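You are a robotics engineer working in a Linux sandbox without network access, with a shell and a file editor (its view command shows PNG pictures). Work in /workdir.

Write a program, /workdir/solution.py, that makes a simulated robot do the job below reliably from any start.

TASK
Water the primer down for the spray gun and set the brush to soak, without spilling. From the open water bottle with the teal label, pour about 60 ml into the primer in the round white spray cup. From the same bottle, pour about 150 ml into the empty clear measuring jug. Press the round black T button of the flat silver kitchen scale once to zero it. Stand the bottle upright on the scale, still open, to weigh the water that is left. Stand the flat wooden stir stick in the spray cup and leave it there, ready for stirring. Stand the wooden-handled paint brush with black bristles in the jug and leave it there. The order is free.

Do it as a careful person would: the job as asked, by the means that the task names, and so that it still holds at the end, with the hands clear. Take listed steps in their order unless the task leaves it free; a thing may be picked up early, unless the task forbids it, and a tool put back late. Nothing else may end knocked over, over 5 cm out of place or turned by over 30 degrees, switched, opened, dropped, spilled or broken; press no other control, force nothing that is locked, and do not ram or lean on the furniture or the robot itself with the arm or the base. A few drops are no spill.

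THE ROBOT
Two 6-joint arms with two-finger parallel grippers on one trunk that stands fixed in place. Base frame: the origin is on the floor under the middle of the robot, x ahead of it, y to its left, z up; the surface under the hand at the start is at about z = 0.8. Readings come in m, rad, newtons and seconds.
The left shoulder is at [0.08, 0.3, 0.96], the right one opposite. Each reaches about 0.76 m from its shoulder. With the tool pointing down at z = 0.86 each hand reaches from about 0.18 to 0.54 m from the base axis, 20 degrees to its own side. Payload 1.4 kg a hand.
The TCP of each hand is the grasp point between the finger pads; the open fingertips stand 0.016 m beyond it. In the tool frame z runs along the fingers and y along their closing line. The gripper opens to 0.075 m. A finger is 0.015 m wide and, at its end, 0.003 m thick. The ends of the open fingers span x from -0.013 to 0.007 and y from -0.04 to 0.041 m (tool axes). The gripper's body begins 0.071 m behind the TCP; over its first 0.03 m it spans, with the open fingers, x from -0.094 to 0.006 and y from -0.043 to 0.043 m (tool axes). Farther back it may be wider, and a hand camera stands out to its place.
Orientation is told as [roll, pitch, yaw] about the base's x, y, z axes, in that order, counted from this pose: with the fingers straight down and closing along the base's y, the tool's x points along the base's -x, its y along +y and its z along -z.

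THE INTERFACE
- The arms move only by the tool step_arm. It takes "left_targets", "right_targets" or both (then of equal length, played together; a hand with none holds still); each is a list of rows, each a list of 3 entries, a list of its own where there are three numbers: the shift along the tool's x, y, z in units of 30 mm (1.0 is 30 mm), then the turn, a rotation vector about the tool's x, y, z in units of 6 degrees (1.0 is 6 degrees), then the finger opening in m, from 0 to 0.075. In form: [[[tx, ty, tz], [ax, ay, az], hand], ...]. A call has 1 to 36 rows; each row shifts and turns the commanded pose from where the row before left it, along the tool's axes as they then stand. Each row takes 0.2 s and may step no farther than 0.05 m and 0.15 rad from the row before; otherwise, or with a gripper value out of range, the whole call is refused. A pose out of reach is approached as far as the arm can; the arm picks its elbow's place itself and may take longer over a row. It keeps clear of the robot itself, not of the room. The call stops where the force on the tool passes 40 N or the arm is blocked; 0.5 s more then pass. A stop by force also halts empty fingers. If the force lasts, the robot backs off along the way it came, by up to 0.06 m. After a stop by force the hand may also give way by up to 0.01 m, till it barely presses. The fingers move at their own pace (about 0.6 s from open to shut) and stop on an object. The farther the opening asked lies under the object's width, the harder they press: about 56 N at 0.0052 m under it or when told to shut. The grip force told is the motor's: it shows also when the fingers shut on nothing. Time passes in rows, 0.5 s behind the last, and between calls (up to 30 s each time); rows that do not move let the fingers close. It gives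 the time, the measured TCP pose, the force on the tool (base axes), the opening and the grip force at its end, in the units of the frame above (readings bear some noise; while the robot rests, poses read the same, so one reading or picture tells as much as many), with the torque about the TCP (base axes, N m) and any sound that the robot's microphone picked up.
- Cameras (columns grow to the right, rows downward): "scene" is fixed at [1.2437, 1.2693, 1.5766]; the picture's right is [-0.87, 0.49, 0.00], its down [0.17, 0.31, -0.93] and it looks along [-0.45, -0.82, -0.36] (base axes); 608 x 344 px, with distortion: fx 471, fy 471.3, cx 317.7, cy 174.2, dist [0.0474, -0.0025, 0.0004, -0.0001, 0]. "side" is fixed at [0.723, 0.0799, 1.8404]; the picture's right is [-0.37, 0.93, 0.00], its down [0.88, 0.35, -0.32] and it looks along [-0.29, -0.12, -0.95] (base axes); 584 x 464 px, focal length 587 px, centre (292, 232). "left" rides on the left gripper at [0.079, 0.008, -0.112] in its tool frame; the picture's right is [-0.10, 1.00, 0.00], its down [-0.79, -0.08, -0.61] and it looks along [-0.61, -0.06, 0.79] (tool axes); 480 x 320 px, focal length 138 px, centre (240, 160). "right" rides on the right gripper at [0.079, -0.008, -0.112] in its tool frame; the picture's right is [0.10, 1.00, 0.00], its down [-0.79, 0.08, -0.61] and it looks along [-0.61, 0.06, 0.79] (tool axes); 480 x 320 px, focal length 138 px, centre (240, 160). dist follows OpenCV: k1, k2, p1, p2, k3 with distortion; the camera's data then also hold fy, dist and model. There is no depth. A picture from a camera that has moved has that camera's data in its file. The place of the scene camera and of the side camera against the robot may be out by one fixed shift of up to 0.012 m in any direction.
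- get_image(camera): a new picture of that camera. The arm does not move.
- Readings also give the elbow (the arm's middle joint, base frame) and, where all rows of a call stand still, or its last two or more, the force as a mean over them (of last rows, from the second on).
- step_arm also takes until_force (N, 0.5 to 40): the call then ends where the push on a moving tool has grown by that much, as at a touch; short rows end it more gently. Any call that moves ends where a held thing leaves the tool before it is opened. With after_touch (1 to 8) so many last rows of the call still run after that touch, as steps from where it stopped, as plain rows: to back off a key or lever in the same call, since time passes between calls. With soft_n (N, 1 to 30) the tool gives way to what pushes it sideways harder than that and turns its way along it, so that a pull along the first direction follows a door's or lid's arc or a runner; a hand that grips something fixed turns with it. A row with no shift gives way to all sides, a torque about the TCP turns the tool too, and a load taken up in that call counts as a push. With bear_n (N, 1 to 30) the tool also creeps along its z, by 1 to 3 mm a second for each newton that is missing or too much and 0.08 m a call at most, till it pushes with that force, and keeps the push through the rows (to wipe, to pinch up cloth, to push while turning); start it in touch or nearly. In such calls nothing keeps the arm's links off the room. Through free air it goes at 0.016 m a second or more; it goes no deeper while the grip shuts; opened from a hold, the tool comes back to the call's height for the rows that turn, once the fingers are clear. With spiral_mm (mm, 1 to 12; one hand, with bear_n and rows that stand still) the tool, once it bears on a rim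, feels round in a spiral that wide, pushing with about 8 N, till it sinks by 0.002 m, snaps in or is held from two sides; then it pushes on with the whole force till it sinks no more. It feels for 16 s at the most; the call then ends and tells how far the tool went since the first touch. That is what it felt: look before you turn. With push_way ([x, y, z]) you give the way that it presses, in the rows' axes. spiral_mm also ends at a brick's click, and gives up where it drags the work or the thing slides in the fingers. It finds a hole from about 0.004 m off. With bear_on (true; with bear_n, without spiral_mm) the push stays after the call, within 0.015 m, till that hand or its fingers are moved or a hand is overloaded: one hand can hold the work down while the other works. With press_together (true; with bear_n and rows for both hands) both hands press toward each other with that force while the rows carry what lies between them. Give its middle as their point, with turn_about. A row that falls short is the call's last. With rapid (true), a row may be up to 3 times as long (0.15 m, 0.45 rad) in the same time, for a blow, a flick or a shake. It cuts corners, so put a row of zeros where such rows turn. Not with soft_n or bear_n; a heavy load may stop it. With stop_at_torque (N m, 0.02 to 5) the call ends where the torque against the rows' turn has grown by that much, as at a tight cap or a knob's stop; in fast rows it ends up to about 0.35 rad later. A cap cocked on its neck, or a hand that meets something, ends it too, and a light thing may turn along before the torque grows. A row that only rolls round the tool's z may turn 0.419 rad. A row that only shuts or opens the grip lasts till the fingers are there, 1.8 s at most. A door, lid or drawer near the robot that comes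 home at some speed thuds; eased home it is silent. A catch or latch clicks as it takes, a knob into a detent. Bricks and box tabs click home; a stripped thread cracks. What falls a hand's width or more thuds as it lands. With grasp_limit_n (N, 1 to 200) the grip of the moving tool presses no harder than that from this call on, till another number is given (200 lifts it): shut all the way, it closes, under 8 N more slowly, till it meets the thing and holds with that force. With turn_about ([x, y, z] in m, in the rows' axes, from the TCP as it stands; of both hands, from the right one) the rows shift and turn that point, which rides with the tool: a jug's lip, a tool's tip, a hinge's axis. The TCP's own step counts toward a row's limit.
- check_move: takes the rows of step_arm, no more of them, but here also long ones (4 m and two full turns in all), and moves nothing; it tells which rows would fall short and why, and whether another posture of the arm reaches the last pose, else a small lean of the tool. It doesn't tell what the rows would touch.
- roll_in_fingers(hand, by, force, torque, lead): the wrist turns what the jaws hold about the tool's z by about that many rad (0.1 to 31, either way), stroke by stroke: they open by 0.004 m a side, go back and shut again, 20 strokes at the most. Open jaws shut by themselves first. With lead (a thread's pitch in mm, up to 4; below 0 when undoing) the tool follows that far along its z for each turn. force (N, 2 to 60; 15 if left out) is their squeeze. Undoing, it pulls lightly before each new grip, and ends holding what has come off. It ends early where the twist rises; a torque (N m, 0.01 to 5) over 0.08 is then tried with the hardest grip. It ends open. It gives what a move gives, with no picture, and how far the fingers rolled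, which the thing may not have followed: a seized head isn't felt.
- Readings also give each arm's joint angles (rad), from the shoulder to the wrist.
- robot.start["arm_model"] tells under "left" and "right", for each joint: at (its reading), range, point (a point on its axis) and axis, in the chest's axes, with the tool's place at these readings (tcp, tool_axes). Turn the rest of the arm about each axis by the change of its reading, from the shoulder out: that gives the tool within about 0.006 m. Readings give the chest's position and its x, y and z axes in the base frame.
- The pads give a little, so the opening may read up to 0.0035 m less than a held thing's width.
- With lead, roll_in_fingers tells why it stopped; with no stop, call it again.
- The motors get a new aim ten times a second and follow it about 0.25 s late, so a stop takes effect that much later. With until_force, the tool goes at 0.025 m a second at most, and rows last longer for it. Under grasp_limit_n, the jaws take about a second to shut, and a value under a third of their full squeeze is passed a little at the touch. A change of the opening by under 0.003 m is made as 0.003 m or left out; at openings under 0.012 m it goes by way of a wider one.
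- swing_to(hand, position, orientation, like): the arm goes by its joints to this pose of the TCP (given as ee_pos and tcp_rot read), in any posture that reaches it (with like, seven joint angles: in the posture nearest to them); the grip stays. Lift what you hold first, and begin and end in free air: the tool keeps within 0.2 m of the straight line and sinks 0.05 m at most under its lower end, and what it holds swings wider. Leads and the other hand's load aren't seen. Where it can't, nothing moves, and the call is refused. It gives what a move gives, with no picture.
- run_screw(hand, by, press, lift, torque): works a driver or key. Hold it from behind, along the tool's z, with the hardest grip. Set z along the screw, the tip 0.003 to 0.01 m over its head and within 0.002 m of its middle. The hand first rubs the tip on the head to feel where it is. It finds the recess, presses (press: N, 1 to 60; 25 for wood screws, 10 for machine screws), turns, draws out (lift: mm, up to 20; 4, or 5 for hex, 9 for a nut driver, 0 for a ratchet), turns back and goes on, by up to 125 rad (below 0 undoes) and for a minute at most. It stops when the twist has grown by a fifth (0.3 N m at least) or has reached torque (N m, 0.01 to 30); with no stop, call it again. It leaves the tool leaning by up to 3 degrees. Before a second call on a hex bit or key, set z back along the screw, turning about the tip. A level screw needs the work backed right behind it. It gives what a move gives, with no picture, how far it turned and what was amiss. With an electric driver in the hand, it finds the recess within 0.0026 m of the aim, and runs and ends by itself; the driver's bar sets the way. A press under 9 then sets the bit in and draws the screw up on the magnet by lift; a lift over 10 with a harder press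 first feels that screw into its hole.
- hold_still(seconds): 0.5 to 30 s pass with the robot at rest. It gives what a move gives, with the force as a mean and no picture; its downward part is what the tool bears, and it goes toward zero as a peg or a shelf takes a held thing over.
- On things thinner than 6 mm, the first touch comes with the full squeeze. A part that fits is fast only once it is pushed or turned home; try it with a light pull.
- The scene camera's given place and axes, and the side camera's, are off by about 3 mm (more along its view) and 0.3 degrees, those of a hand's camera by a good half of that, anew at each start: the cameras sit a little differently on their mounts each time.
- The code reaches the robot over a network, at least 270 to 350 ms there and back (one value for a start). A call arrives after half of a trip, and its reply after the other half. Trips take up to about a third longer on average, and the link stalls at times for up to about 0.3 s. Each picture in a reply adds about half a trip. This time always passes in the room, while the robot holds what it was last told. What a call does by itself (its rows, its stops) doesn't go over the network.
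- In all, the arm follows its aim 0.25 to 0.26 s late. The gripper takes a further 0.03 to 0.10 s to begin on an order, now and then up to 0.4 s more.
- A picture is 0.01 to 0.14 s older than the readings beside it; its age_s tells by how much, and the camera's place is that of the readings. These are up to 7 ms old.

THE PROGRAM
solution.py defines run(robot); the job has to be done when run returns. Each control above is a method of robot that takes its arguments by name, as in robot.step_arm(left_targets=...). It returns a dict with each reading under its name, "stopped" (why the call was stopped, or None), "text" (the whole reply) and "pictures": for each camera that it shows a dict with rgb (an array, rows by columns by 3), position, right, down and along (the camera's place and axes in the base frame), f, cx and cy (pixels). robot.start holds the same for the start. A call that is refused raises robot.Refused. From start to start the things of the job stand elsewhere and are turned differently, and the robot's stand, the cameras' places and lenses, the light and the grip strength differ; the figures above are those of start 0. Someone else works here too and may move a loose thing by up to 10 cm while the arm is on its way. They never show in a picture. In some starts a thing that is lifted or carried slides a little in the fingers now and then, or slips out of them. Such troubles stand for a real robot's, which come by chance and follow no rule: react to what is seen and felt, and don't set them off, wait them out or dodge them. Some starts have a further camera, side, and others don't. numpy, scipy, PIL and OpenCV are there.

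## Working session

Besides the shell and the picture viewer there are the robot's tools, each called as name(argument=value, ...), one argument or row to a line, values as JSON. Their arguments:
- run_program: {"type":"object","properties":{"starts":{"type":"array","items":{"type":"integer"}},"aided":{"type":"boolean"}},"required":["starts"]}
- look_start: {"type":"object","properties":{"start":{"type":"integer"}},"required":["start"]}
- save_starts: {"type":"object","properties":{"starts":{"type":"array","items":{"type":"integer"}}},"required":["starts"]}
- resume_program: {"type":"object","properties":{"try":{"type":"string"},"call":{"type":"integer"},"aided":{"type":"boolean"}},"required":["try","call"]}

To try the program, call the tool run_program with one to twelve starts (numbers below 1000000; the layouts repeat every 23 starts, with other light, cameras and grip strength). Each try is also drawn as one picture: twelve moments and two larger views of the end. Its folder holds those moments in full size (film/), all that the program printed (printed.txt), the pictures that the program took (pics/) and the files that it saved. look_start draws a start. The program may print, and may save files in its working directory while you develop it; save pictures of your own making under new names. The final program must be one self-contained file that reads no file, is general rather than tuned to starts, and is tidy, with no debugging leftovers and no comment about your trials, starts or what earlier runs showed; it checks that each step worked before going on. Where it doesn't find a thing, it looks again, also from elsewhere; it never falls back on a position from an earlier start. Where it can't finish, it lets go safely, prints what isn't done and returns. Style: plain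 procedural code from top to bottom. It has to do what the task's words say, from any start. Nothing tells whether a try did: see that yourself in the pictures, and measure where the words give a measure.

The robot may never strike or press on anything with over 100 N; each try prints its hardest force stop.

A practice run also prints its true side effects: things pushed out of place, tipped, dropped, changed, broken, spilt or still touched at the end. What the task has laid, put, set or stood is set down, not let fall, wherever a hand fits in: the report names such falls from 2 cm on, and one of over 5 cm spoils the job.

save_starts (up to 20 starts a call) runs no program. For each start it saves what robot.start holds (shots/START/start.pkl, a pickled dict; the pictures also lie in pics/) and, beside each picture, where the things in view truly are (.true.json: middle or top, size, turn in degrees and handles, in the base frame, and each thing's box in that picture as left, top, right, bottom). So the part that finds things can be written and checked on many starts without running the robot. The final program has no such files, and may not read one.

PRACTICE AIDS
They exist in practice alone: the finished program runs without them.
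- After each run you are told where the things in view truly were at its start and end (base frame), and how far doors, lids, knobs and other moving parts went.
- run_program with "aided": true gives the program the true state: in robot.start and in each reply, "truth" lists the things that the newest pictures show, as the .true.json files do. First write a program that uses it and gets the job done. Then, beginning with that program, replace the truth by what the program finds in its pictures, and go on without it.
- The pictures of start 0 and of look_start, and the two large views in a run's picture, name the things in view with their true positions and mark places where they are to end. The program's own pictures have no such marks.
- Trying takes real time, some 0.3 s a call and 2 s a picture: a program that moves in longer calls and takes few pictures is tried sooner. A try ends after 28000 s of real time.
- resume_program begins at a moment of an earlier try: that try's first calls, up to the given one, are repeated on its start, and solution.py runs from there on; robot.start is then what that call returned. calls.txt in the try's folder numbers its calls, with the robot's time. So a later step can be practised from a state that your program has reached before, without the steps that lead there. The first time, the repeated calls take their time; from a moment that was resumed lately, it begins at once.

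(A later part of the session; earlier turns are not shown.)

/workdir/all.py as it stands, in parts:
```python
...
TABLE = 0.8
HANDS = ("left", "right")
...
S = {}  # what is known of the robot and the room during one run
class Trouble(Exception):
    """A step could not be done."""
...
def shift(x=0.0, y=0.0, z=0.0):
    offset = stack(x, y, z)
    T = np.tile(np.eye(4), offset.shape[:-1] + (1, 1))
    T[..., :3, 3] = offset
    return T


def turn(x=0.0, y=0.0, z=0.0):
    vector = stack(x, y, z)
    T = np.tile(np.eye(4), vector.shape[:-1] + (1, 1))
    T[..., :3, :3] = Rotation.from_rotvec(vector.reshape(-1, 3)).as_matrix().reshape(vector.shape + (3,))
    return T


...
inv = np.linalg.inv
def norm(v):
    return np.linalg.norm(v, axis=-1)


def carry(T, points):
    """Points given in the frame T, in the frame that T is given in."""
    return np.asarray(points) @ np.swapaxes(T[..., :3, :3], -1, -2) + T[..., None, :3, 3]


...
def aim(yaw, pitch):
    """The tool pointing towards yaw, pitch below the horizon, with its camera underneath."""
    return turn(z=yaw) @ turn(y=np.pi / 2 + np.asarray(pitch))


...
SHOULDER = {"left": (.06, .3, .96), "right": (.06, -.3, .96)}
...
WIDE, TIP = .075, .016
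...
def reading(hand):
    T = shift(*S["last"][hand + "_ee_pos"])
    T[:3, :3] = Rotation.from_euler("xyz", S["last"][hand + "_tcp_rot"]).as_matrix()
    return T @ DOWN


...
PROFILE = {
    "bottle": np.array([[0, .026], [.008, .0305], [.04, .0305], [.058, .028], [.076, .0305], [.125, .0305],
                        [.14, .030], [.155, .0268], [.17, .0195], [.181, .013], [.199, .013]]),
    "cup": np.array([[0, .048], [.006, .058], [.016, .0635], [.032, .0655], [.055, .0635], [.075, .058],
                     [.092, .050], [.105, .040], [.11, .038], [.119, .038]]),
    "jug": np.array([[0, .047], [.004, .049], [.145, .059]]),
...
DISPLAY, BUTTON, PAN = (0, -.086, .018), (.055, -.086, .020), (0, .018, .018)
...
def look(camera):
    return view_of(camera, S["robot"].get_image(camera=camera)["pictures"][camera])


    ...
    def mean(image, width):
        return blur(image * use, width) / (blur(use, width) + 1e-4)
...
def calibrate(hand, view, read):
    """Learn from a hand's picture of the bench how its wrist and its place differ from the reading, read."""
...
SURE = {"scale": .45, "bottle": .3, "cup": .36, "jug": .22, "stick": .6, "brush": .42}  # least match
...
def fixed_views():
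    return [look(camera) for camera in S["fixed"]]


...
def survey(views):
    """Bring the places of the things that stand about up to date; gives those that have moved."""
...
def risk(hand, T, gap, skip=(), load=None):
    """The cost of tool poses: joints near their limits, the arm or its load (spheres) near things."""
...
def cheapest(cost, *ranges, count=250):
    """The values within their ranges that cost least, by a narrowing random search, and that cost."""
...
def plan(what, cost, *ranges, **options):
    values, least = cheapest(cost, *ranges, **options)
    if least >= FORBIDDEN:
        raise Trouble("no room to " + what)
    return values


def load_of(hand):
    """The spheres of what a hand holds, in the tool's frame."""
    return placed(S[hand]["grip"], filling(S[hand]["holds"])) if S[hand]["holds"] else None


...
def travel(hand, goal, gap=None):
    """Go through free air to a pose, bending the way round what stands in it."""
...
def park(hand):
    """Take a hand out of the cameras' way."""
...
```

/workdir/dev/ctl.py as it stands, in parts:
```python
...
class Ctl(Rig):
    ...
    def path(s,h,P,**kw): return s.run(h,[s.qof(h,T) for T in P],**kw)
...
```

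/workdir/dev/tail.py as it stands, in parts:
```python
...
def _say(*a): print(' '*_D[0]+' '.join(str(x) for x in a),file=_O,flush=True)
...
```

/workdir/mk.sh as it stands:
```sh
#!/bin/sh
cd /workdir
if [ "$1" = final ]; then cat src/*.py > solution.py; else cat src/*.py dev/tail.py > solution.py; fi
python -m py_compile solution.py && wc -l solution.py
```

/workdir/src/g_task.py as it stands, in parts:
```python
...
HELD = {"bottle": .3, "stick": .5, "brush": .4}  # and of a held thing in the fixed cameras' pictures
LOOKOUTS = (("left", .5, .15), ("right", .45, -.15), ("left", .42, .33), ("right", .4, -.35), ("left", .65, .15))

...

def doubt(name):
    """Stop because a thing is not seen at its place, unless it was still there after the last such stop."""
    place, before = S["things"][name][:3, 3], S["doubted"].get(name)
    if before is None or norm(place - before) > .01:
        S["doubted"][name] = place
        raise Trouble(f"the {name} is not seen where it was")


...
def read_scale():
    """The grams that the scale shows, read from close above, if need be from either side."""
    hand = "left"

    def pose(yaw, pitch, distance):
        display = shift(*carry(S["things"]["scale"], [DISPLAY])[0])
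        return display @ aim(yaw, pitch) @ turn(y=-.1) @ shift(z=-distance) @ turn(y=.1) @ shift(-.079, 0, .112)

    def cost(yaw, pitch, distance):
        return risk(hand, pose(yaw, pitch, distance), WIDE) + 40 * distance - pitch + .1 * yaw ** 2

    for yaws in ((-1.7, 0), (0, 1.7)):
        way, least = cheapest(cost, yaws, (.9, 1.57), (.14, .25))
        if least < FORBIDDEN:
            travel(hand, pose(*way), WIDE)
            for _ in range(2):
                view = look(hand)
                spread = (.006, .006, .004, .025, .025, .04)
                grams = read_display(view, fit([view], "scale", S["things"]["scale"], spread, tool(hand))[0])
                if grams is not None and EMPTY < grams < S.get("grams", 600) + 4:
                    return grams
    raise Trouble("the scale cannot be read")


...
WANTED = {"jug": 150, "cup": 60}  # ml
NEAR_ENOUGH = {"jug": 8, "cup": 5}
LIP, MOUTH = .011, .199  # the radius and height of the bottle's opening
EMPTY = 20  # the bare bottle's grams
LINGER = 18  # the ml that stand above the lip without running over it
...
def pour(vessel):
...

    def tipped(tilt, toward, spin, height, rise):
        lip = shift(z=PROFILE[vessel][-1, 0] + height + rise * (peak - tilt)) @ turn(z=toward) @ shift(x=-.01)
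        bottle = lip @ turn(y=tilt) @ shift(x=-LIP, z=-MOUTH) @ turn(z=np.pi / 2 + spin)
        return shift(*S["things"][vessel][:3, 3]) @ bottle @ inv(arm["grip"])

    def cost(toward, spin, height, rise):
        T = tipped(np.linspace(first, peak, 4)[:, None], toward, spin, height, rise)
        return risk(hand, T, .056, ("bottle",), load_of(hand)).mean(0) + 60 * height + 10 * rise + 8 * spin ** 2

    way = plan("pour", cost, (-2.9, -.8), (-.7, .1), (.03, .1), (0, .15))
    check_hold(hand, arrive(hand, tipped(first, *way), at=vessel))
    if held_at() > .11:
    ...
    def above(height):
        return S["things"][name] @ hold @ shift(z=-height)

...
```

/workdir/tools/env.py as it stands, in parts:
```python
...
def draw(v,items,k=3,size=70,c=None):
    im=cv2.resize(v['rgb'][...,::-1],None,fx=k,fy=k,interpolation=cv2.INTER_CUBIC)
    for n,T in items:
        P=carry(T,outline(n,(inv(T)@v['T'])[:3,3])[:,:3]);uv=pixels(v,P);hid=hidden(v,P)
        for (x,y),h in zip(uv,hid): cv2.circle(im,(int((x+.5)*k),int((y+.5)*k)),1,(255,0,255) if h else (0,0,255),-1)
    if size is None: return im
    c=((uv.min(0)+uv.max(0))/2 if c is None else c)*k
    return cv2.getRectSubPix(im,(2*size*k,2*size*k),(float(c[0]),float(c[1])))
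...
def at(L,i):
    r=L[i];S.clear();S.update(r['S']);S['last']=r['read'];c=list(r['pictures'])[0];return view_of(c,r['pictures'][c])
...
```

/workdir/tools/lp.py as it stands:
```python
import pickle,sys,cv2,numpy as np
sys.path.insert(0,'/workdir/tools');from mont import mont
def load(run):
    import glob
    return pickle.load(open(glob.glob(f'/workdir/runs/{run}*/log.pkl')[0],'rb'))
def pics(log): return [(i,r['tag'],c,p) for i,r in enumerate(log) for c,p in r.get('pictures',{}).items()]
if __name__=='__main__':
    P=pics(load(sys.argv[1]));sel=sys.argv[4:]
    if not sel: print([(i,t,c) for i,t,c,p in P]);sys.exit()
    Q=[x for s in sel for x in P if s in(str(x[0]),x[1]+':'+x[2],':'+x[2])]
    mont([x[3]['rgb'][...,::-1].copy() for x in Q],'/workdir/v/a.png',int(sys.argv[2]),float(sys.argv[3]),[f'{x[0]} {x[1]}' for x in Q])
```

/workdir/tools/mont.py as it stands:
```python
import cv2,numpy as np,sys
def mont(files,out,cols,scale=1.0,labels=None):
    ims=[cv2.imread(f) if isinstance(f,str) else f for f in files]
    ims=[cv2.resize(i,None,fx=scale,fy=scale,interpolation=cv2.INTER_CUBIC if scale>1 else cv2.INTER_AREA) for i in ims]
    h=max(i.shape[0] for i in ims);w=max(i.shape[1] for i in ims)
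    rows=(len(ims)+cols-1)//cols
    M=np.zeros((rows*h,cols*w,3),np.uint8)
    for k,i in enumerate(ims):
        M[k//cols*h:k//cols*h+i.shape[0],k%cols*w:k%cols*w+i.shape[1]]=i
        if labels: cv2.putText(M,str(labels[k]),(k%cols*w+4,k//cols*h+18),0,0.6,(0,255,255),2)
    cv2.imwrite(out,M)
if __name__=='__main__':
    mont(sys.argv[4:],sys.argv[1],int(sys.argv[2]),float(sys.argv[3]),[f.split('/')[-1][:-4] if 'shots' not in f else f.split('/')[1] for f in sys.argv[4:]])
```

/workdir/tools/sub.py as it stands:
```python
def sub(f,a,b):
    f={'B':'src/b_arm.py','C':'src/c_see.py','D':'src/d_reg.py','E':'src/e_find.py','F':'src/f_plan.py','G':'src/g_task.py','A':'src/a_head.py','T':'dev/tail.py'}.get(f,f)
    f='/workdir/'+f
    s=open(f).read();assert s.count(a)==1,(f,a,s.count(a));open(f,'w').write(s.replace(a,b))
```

View /workdir/v/u5.png

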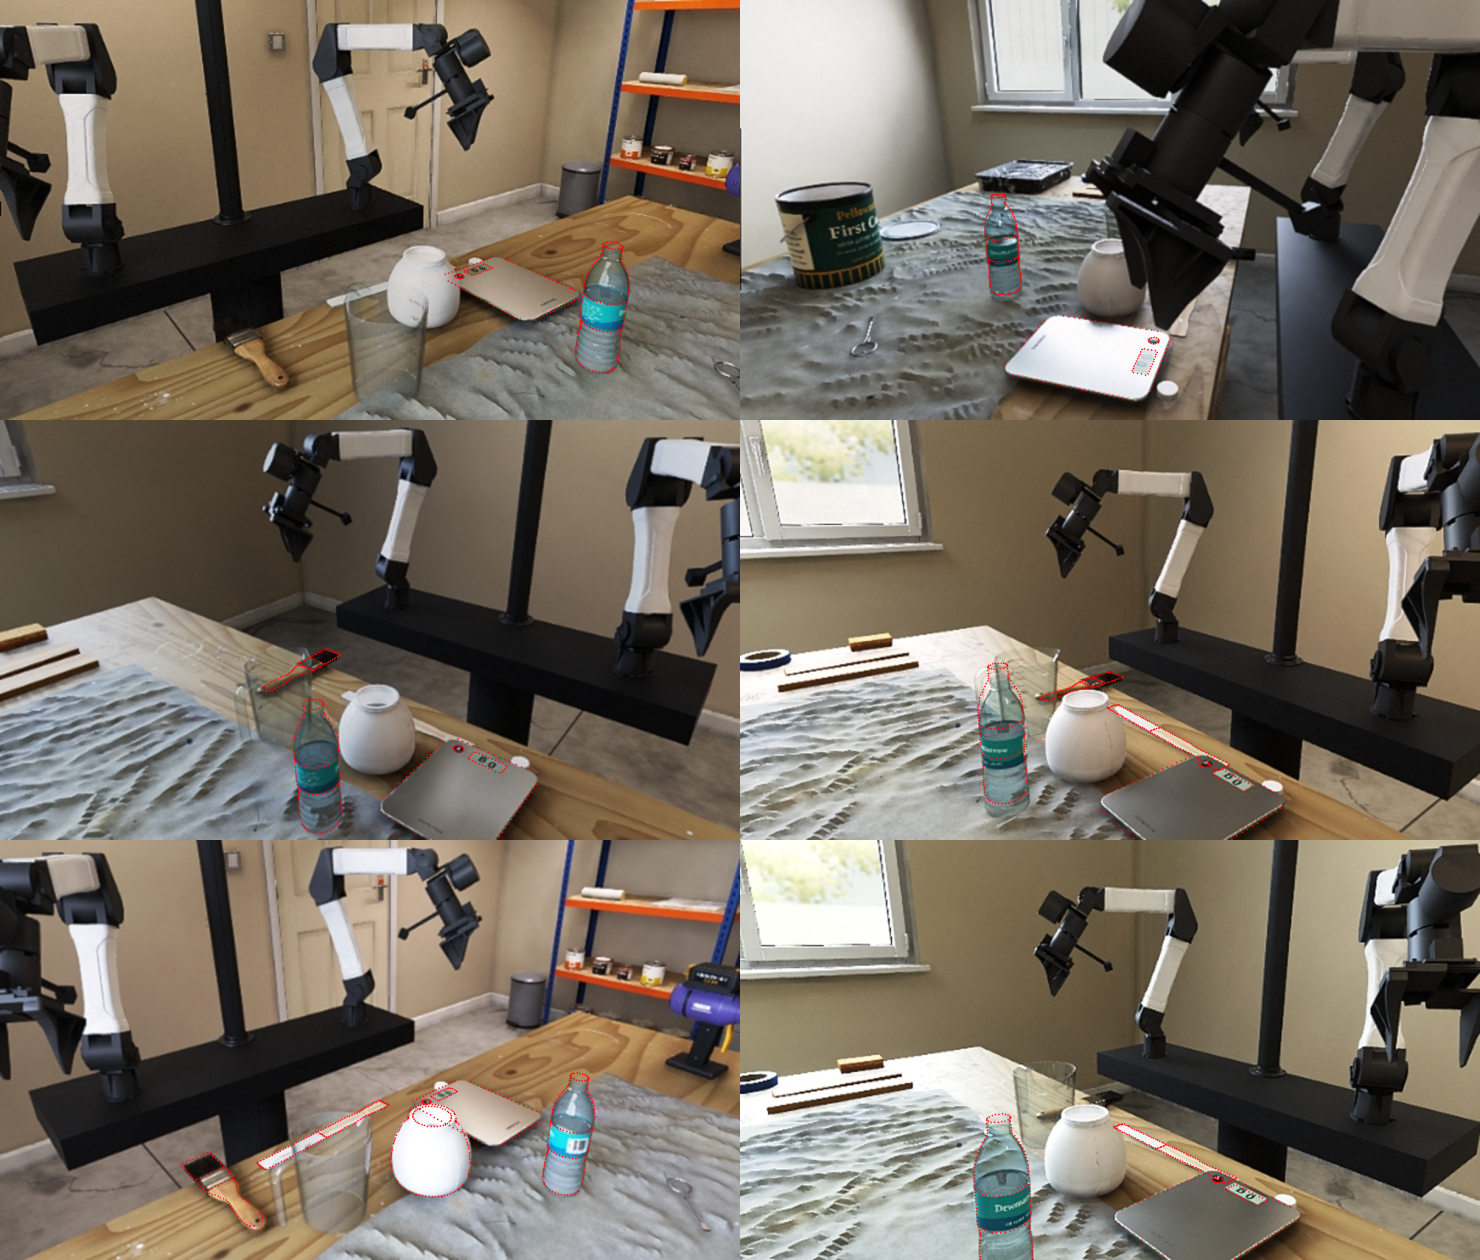

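```bash
cd /workdir; rm -f dev/noside; cat /tmp/dry_[ab].txt | python -c "
import sys,re,ast,numpy as np
L=sys.stdin.read().split('\n');R=[]
for a,b in zip(L[::2],L[1::2]):
    m=re.match(r'\s*(\d+) \[(\S+) +(\S+)\s*\] (\{.*\}) (\S+) (\S+)',a);sc=np.array([float(m[2]),float(m[3])]);P=ast.literal_eval(m[4]);j=sc+P['jug']
    R.append((round(np.hypot(*(j-(.08,.3))),3),m[1],j.round(3).tolist(),re.search(r'pour:(\S+)',b)[1],re.search(r'take_bott:(\S+)',b)[1],m[6]))
for r in sorted(R)[-16:]: print(r)
print(sorted((r[5],float(r[4])) for r in R)[-14:])
"; grep -h -o "hold:\[[^]]*\]" /tmp/dry_[ab].txt | awk '{print}' | tr -s ' ' | tr '\n' ' ' | cut -c1-1800
```

```text
(np.float64(0.713), '1034', [0.621, -0.164], '4.9', '0.4', '0.657')
(np.float64(0.722), '1023', [0.505, -0.284], '5.1', '0.4', '0.714')
(np.float64(0.724), '1051', [0.513, -0.28], '5.0', '0.0', '0.661')
(np.float64(0.726), '1003', [0.581, -0.226], '5.5', '4.1', '0.736')
(np.float64(0.728), '1032', [0.539, -0.265], '6.7', '13.6', '0.734')
(np.float64(0.729), '1019', [0.547, -0.26], '5.7', '0.4', '0.669')
(np.float64(0.73), '1007', [0.515, -0.286], '5.5', '0.0', '0.686')
(np.float64(0.73), '1012', [0.559, -0.251], '6.0', '0.4', '0.694')
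(np.float64(0.743), '1055', [0.556, -0.27], '376.2', '319.0', '0.741')
(np.float64(0.753), '1021', [0.595, -0.249], '374.4', '0.9', '0.704')
(np.float64(0.758), '1041', [0.539, -0.303], '383.9', '0.4', '0.631')
(np.float64(0.761), '1002', [0.583, -0.271], '399.7', '1.2', '0.691')
(np.float64(0.762), '1022', [0.653, -0.202], '383.9', '4.2', '0.705')
(np.float64(0.783), '1043', [0.543, -0.331], '435.3', '1.6', '0.72')
(np.float64(0.789), '1010', [0.601, -0.292], '443.2', '1.8', '0.721')
(np.float64(0.823), '1004', [0.61, -0.329], '647.2', '5.7', '0.731')
[('0.724', 5.5), ('0.728', 2.4), ('0.731', 5.7), ('0.731', 9.8), ('0.731', 12.0), ('0.731', 14.2), ('0.732', 3.3), ('0.734', 13.6), ('0.735', 3.5), ('0.736', 4.1), ('0.741', 4.7), ('0.741', 319.0), ('0.743', 5.1), ('0.745', 8.7)]
hold:[ 3.9 2102.5 0.2] hold:[ 0. 27.4 0.3] hold:[ 0. 1964.1 0.2] hold:[ 580.9 1.2 1355.1 0.3] hold:[ 0.9 1380.4 0.3] hold:[ 0. 10.8 0.2] hold:[ 1.2 1524.7 0.2] hold:[ 1.4 896.4 0.2] hold:[ 0.2 2020.1 0.2] hold:[ 0.3 1120.3 0.2] hold:[ 0. 1338.7 0.4] hold:[ 476.7 0.4 1602.4 0.4] hold:[ 0. 1925.2 0.2] hold:[ 0. 19. 0.2] hold:[ 0. 2389.8 0.2] hold:[ 2.3 1932.4 0.2] hold:[ 2.5 31.6 0.4] hold:[ 0. 1804.9 0.2] hold:[ 0. 2040.7 0.2] hold:[ 0. 1567.6 0.2] hold:[ 0. 11.6 0.3] hold:[ 2. 27.2 1.3] hold:[ 0. 1411.7 1. ] hold:[ 0. 2473.9 0.2] hold:[ 3.1 31.6 0.2] hold:[ 0. 439.1 0.7] hold:[ 0.6 25.3 0.5] hold:[ 2.1 952.3 0.2] hold:[ 0. 1249.1 0.2] hold:[ 0. 332.1 3.9] hold:[ 4.1 0. 1674.8 0.3] hold:[ 6.4 980.3 0.2] hold:[ 0.1 1087. 0.2] hold:[ 1. 30.7 2. ] hold:[ 0.9 994.7 0.6] hold:[ 0. 1409.2 0.2] hold:[0. 8. 0.3] hold:[ 4.9 10.4 0.9] hold:[ 0. 1057.2 0.2] hold:[ 0. 24.6 1.4] hold:[ 0. 13. 2.2] hold:[ 0.1 1697. 0.2] hold:[ 0. 27.5 0.2] hold:[ 0. 1843.6 0.2] hold:[ 0. 958.4 0.2] hold:[ 0. 1781.9 0.4] hold:[ 1.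 1438.6 0.2] hold:[ 0. 1866.2 0.2] hold:[ 0.7 499.7 0.2] hold:[ 0. 1143. 0.2] hold:[ 0.8 1711.3 0.2] hold:[ 0.2 840.8 0.2] hold:[ 0. 1456.9 0.2] hold:[ 0.2 2127.8 0.3] hold:[ 1.5 1163.3 0.2] hold:[ 0.1 2302.3 0.2] hold:[ 0. 1397. 0.8] hold:[ 0. 23.1 0.2] hold:[ 0. 2504.4 0.2] hold:[ 0.1 2020.6 0.3] 
```

save_starts(
  starts=[61,777,1234,3141,8080,15015,27182,44444,65537,88001,123456,222222,314159,400001,500500,612345,707070,820001,909091,999999],
)

```text
shots/61: start.pkl, pics/000_scene.true.json, pics/000_right.true.json, pics/000_left.true.json, pics/000_side.true.json
shots/777: start.pkl, pics/000_scene.true.json, pics/000_right.true.json, pics/000_left.true.json, pics/000_side.true.json
shots/1234: start.pkl, pics/000_scene.true.json, pics/000_right.true.json, pics/000_left.true.json, pics/000_side.true.json
shots/3141: start.pkl, pics/000_scene.true.json, pics/000_right.true.json, pics/000_left.true.json, pics/000_side.true.json
shots/8080: start.pkl, pics/000_scene.true.json, pics/000_right.true.json, pics/000_left.true.json, pics/000_side.true.json
shots/15015: start.pkl, pics/000_scene.true.json, pics/000_right.true.json, pics/000_left.true.json, pics/000_side.true.json
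shots/27182: start.pkl, pics/000_scene.true.json, pics/000_right.true.json, pics/000_left.true.json, pics/000_side.true.json
shots/44444: start.pkl, pics/000_scene.true.json, pics/000_right.true.json, pics/000_left.true.json, pics/000_side.true.json
shots/65537: start.pkl, pics/000_scene.true.json, pics/000_right.true.json, pics/000_left.true.json, pics/000_side.true.json
shots/88001: start.pkl, pics/000_scene.true.json, pics/000_right.true.json, pics/000_left.true.json, pics/000_side.true.json
shots/123456: start.pkl, pics/000_scene.true.json, pics/000_right.true.json, pics/000_left.true.json, pics/000_side.true.json
shots/222222: start.pkl, pics/000_scene.true.json, pics/000_right.true.json, pics/000_left.true.json, pics/000_side.true.json
shots/314159: start.pkl, pics/000_scene.true.json, pics/000_right.true.json, pics/000_left.true.json, pics/000_side.true.json
shots/400001: start.pkl, pics/000_scene.true.json, pics/000_right.true.json, pics/000_left.true.json, pics/000_side.true.json
shots/500500: start.pkl, pics/000_scene.true.json, pics/000_right.true.json, pics/000_left.true.json, pics/000_side.true.json
shots/612345: start.pkl, pics/000_scene.true.json, pics/000_right.true.json, pics/000_left.true.json, pics/000_side.true.json
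shots/707070: start.pkl, pics/000_scene.true.json, pics/000_right.true.json, pics/000_left.true.json, pics/000_side.true.json
shots/820001: start.pkl, pics/000_scene.true.json, pics/000_right.true.json, pics/000_left.true.json, pics/000_side.true.json
shots/909091: start.pkl, pics/000_scene.true.json, pics/000_right.true.json, pics/000_left.true.json, pics/000_side.true.json
shots/999999: start.pkl, pics/000_scene.true.json, pics/000_right.true.json, pics/000_left.true.json, pics/000_side.true.json
```

```bash
cd /workdir; sed -n '/> zero_scale/,$p' runs/041_start4632/out.txt | grep -v '^ *[lr] #' | sed -n '1,36p' | cut -c1-170; cd tools; cat > u6.py <<'E'
from env import *
ims=[]
for s in (4618,4632,4626):
    L=pickle.load(open(glob.glob(f'/workdir/runs/041_start{s}/log.pkl')[0],'rb'))
    J=[j for j,r in enumerate(L) if r['tag']=='get_image' and 'scene' not in r['pictures'] and r['read'][list(r['pictures'])[0]+'_ee_pos'][2]>1.07][:3]
    row=[]
    for j in J:
        th=L[j+1]['S']['things'];L[j]['S'].update({h:L[j+1]['S'][h] for h in HANDS});v=at(L,j);row.append(cv2.resize(draw(v,list(th.items()),k=2,size=None),(480,320),interpolation=cv2.INTER_AREA))
    ims.append(np.hstack((row+[row[0]*0]*3)[:3]))
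cv2.imwrite('/workdir/v/u6.png',np.vstack(ims))
E
python u6.py
```

```text
> zero_scale #8 t=16.8 real=33
 plan [0.117 1.42 ] cost 0.09
 survey sca 0.88/61 bot 0.80/136 cup 0.04/90>0.21 jug 0.14/108>0.20 sti 0.77/65 bru 0.60/58>0.60 
 cal left None [-5 -5 -3] [-0.8  0.1  2.5] q=0.30
 fit scale left10 q=0.71 w=69 moved [ -7 -10   0] [ 0.   0.  -1.4]
 cal left None [-5 -5 -3] [-0.8  0.1  2.5] q=0.29
 fit scale left12 q=0.65 w=67 moved [-1  2  0] [0.  0.  0.6]
 ! 14 ['heard: click']
plan bent cost 684.20
> recover #16 t=44.8 real=67
 plan [0. 0.] cost 0.00
 > park left #17 t=46.4 real=69
 plan [0. 0.] cost 0.00
 > park right #19 t=51.4 real=73
 survey sca 0.87/61>0.87 bot 0.80/136>0.80 cup 0.04/90>0.14 jug 0.22/83>0.22 sti 0.78/65>0.78 bru 0.61/58>0.61 
plan bent cost 678.72
> recover #20 t=51.4 real=89
 plan [0. 0.] cost 0.00
 > park left #20 t=51.4 real=89
 plan [0. 0.] cost 0.00
 > park right #20 t=51.4 real=89
 survey sca 0.88/61>0.88 bot 0.80/136>0.80 cup 0.04/90>0.14 jug 0.21/83>0.21 sti 0.77/65>0.77 bru 0.60/58>0.60 
plan bent cost 678.72
> recover #21 t=51.4 real=110
 plan [0. 0.] cost 0.00
 > park left #21 t=51.4 real=110
 plan [0. 0.] cost 0.00
 > park right #21 t=51.4 real=110
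 survey sca 0.87/61>0.87 bot 0.80/136>0.80 cup 0.04/90>0.14 jug 0.21/83>0.21 sti 0.77/65>0.77 bru 0.60/58>0.60 
plan bent cost 678.72
> recover #22 t=51.4 real=133
 plan [0. 0.] cost 0.00
 > park left #22 t=51.4 real=134
 plan [0. 0.] cost 0.00
 > park right #22 t=51.4 real=134
 survey sca 0.88/61>0.88 bot 0.79/136>0.79 cup 0.04/90>0.14 jug 0.22/83>0.22 sti 0.77/65>0.77 bru 0.60/58>0.60 Traceback (most recent call last):
  File "/workdir/tools/u6.py", line 9, in <module>
    ims.append(np.hstack((row+[row[0]*0]*3)[:3]))
                               ~~~^^^
IndexError: list index out of range
```

View /workdir/v/u6.png

```text
The path /workdir/v/u6.png does not exist. Please provide a valid path.
```

```bash
cd /workdir && cp -r src /tmp/src_v2 && python - <<'E'
import sys; sys.path.insert(0,'tools')
from sub import sub
t=open('src/g_task.py').read()
a=t.index('LOOKOUTS = ');b=t.index('def doubt(')
sub('G',t[a:b],'''LOOKOUTS = (("left", .56, .14), ("right", .52, -.16), ("left", .42, .32), ("right", .4, -.34), ("left", .7, .1))


def facing(point, yaw, pitch, distance):
    """The tool's pose when its camera sees a point from that distance, just clear of the fingers."""
    return shift(*point) @ aim(yaw, pitch + .1) @ turn(y=-.1) @ shift(z=-distance) @ turn(y=.1) @ shift(-.079, 0, .112)


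def lookout(hand, x, y):
    """A hand's picture of the bench round a spot, from above all that stands on it."""
    def pose(yaw, pitch):
        return facing((x, y, TABLE), yaw, pitch, .35 / np.sin(pitch))

    way = plan("look around", lambda yaw, pitch: risk(hand, pose(yaw, pitch), WIDE) - 4 * pitch, (-1.2, 1.2), (.6, 1.3))
    travel(hand, pose(*way), WIDE)
    view = look(hand)
    calibrate(hand, view, reading(hand))
    park(hand)
    return view


def need(*names):
    """Make sure of these things; whatever is not known, and so might be in the way, is looked for from above."""
    for hand, x, y in LOOKOUTS:
        if len(S["things"]) + len(S["filled"]) < len(SURE) and not S[hand]["holds"]:
            survey([lookout(hand, x, y)] + fixed_views())
    for name in names:
        if name not in S["things"]:
            raise Trouble(f"the {name} is nowhere to be seen")


''')
sub('G','''        display = shift(*carry(S["things"]["scale"], [DISPLAY])[0])
        return display @ aim(yaw, pitch) @ turn(y=-.1) @ shift(z=-distance) @ turn(y=.1) @ shift(-.079, 0, .112)
''','''        return facing(carry(S["things"]["scale"], [DISPLAY])[0], yaw, pitch, distance)
''')
sub('G','cheapest(cost, yaws, (.9, 1.57), (.14, .25))','cheapest(cost, yaws, (.8, 1.47), (.14, .25))')
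sub('G','''    def tipped(tilt, toward, spin, height, rise):
        lip = shift(z=PROFILE[vessel][-1, 0] + height + rise * (peak - tilt)) @ turn(z=toward) @ shift(x=-.01)
        bottle = lip @ turn(y=tilt) @ shift(x=-LIP, z=-MOUTH) @ turn(z=np.pi / 2 + spin)
        return shift(*S["things"][vessel][:3, 3]) @ bottle @ inv(arm["grip"])

    def cost(toward, spin, height, rise):
        T = tipped(np.linspace(first, peak, 4)[:, None], toward, spin, height, rise)
        return risk(hand, T, .056, ("bottle",), load_of(hand)).mean(0) + 60 * height + 10 * rise + 8 * spin ** 2

    way = plan("pour", cost, (-2.9, -.8), (-.7, .1), (.03, .1), (0, .15))
''','''    def tipped(tilt, toward, spin, height, rise, short):
        middle = S["things"][vessel][:3, 3]
        x, y, _ = (SHOULDER[hand] - middle) / norm(SHOULDER[hand] - middle)
        lip = shift(short * x, short * y, PROFILE[vessel][-1, 0] + height + rise * (peak - tilt)) @ turn(z=toward)
        bottle = lip @ shift(x=-.01) @ turn(y=tilt) @ shift(x=-LIP, z=-MOUTH) @ turn(z=np.pi / 2 + spin)
        return shift(*middle) @ bottle @ inv(arm["grip"])

    def cost(toward, spin, height, rise, short):
        T = tipped(np.linspace(first, peak, 4)[:, None], toward, spin, height, rise, short)
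        return (risk(hand, T, .056, ("bottle",), load_of(hand)).mean(0)
                + 60 * height + 10 * rise + 8 * spin ** 2 + 6000 * short ** 2)

    way = plan("pour", cost, (-2.9, -.8), (-.7, .1), (.03, .1), (0, .15), (0, LEEWAY[vessel]))
''')
sub('G','''NEAR_ENOUGH = {"jug": 8, "cup": 5}
''','''NEAR_ENOUGH = {"jug": 8, "cup": 5}
LEEWAY = {"jug": .028, "cup": 0}  # how far short of a distant vessel's middle the water may fall
''')
E
cd tools; export OMP_NUM_THREADS=1 OPENBLAS_NUM_THREADS=1
cat > u7.py <<'E'
from env import *
import dry
E
(python dry.py -v 1002 1021 1022 1041 1055 1043| grep -E "^ *(pour|10)" | cut -c1-200 > /tmp/d1.txt &); python dry.py -v 22 0 8 | grep -E "^( *pour|[0-9]| *read_sc)" | cut -c1-160; sleep 50; cat /tmp/d1.txt
```

```text
   read_scale [-1.7    1.227  0.142] 4.91
   pour [-2.045 -0.062  0.066  0.066  0.005] 5.23
   read_scale [-1.7    1.227  0.142] 4.91
   pour [-2.02  -0.037  0.069  0.048  0.004] 5.06
   read_scale [-1.7    1.227  0.142] 4.91
   pour [-2.378 -0.136  0.066  0.014  0.   ] 4.51
   read_scale [-1.7    1.227  0.142] 4.91
   pour [-1.42  -0.167  0.065  0.018  0.   ] 4.45
   read_scale [-1.7    1.227  0.142] 4.91
22 22 travel:1.1 zero_scal:0.0 take_bott:2.6 stand_bot:0.0 pour:5.2 hold:[ 2.3 29.5  1.1] pick:0.7 stand_in:0.9 move:[2.] min [0.53 0.02 0.22 0.17]  bot[-0.326 
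   read_scale [-1.7   1.12  0.14] 5.37
   pour [-1.972 -0.148  0.067  0.054  0.001] 4.92
   read_scale [-1.7   1.12  0.14] 5.37
   pour [-2.004 -0.169  0.067  0.037  0.001] 4.79
   read_scale [-1.7   1.12  0.14] 5.37
   pour [-2.378 -0.136  0.066  0.014  0.   ] 4.51
   read_scale [-1.7   1.12  0.14] 5.37
   pour [-1.42  -0.167  0.065  0.018  0.   ] 4.45
   read_scale [-1.7   1.12  0.14] 5.37
0 0 travel:1.6 zero_scal:0.3 take_bott:0.4 stand_bot:0.0 pour:4.9 hold:[ 9.2  0.1 12.7  0.4] move:[5.3 1.3] pick:1.6 stand_in:0.2 min [0.61 0.04 0.21 0.38]  mv1
   read_scale [-1.7    1.228  0.142] 4.91
   pour [-2.394 -0.152  0.066  0.056  0.001] 4.92
   read_scale [-1.7    1.228  0.142] 4.91
   pour [-2.038 -0.164  0.066  0.046  0.001] 4.79
   read_scale [-1.7    1.228  0.142] 4.91
   pour [-2.016 -0.136  0.066  0.017  0.   ] 4.51
   read_scale [-1.7    1.228  0.142] 4.91
   pour [-2.096 -0.169  0.064  0.018  0.   ] 4.45
   read_scale [-1.7    1.228  0.142] 4.91
8 8 travel:2.3 zero_scal:0.0 take_bott:0.0 stand_bot:0.0 pour:4.9 hold:[0.  5.9 0.7] pick:0.1 stand_in:0.4 move:[0.2] min [0.61 0.11 0.22 0.44]  mv2[ 0.03  0.08
    1002 [0.54 0.18] {'bottle': [0.204, -0.073], 'cup': [0.003, -0.206], 'jug': [0.043, -0.451], 'stick': [-0.16, -0.172]} 80 0.691
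   pour [-2.112  0.028  0.071  0.019  0.028] 12.99
   pour [-2.101  0.033  0.07   0.021  0.028] 12.42
   pour [-2.378 -0.136  0.066  0.014  0.   ] 4.51
   pour [-1.42  -0.167  0.065  0.018  0.   ] 4.45
1002 13 travel:2.6 zero_scal:0.0 take_bott:1.2 stand_bot:0.0 pour:13.0 hold:[   0.  1964.1    0.2] pick:3.9 stand_in:0.0 move:[1.4] min [0.31 0.06 0.21 0.39]  bot[-0.267  0.256  0.112] mv2[ 0.03 -0.18
    1021 [0.54 0.13] {'bottle': [0.215, -0.029], 'cup': [0.021, -0.209], 'jug': [0.055, -0.379], 'stick': [-0.121, -0.273]} -107 0.704
   pour [-2.104  0.005  0.069  0.054  0.018] 8.18
   pour [-2.085  0.023  0.068  0.046  0.016] 7.96
   pour [-2.33  -0.151  0.066  0.01   0.   ] 4.51
   pour [-1.42  -0.167  0.065  0.018  0.   ] 4.45
1021 9 travel:2.5 zero_scal:0.0 take_bott:0.9 stand_bot:0.0 pour:8.2 hold:[ 2.  27.2  1.3] pick:0.4 stand_in:1.1 move:[1.6] min [0.39 0.1  0.2  0.44]  bot[-0.275  0.29   0.109] mv2[ 0.03  0.01  0.21 -
    1022 [0.59 0.23] {'bottle': [0.163, -0.137], 'cup': [0.043, -0.185], 'jug': [0.063, -0.432], 'stick': [-0.166, -0.178]} 89 0.705
   pour [-1.995  0.005  0.067  0.051  0.023] 10.35
   pour [-1.987  0.023  0.07   0.027  0.021] 10.16
   pour [-2.235 -0.149  0.067  0.011  0.   ] 4.51
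   pour [-1.665 -0.142  0.064  0.018  0.   ] 4.46
1022 10 travel:2.2 zero_scal:0.0 take_bott:4.2 stand_bot:0.1 pour:10.4 hold:[   0.  1411.7    1. ] pick:0.9 stand_in:0.9 move:[1.7] min [0.26 0.1  0.17 0.37]  bot[-0.68   0.181  0.125] mv2[ 0.03 -0.13
    1041 [0.49 0.13] {'bottle': [0.184, -0.043], 'cup': [0.042, -0.203], 'jug': [0.049, -0.433], 'stick': [-0.125, -0.181]} 97 0.631
   pour [-2.18   0.014  0.067  0.056  0.021] 9.98
   pour [-2.19   0.038  0.07   0.035  0.02 ] 9.74
   pour [-2.33  -0.151  0.066  0.01   0.   ] 4.51
   pour [-1.42  -0.167  0.065  0.018  0.   ] 4.45
1041 6 travel:2.1 zero_scal:0.0 take_bott:0.4 stand_bot:0.0 pour:10.0 hold:[   0.1 1697.     0.2] pick:1.9 stand_in:0.0 move:[1.2] min [0.31 0.1  0.22 0.44]  mv2[ 0.03 -0.15  0.21 -0.98  0.    0.04] 1
    1055 [0.54 0.18] {'bottle': [0.228, -0.156], 'cup': [-0.032, -0.177], 'jug': [0.016, -0.45], 'stick': [-0.125, -0.256]} 101 0.741
   pour [-2.119  0.017  0.07   0.047  0.015] 7.85
   pour [-2.151  0.006  0.07   0.029  0.016] 7.66
   pour [-2.378 -0.136  0.066  0.014  0.   ] 4.51
   pour [-1.42  -0.167  0.065  0.018  0.   ] 4.45
1055 20 travel:1.3 zero_scal:0.0 take_bott:319.0 stand_bot:0.0 pour:7.8 hold:[   0.1 2302.3    0.2] pick:6.9 stand_in:0.0 move:[2.8] min [0.42 0.09 0.21 0.26]  bot[-0.291 -0.047  0.125] mv2[ 0.03 -0.3
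    1043 [0.49 0.13] {'bottle': [0.268, -0.073], 'cup': [0.08, -0.184], 'jug': [0.053, -0.461], 'stick': [-0.157, -0.25]} 106 0.72
   pour [-2.209  0.024  0.065  0.043  0.028] 382.02
1043 8 travel:1.8 zero_scal:0.0 take_bott:1.6 stand_bot:0.0 pour:382.0 hold:[   0.  1843.6    0.2] pick:3.5 stand_in:0.0 move:[1.1] min [0.56 0.11 0.23 0.32]  TROUBLE no room to pour in ['share_water'
```

```bash
cd /workdir && cat > dev/resume.py <<'E'
_run0=_run;_b=begin;_a=arrive;_c=check_hold
def begin(robot):
    _b(robot)
    for h,x,y in LOOKOUTS[:2]: _say('LOOKOUT',len(_L));lookout(h,x,y)
def arrive(hand,pose,gap=None,at=None):
    r=_a(hand,pose,gap,at)
    if at: _say('AT',at,len(_L));look(hand)
    return r
def check_hold(hand,views=None):
    _c(hand,views)
    if S[hand]['holds']=='bottle': _say('HOLD',len(_L));look(hand)
E
./mk.sh
```

```text
1617 solution.py
```

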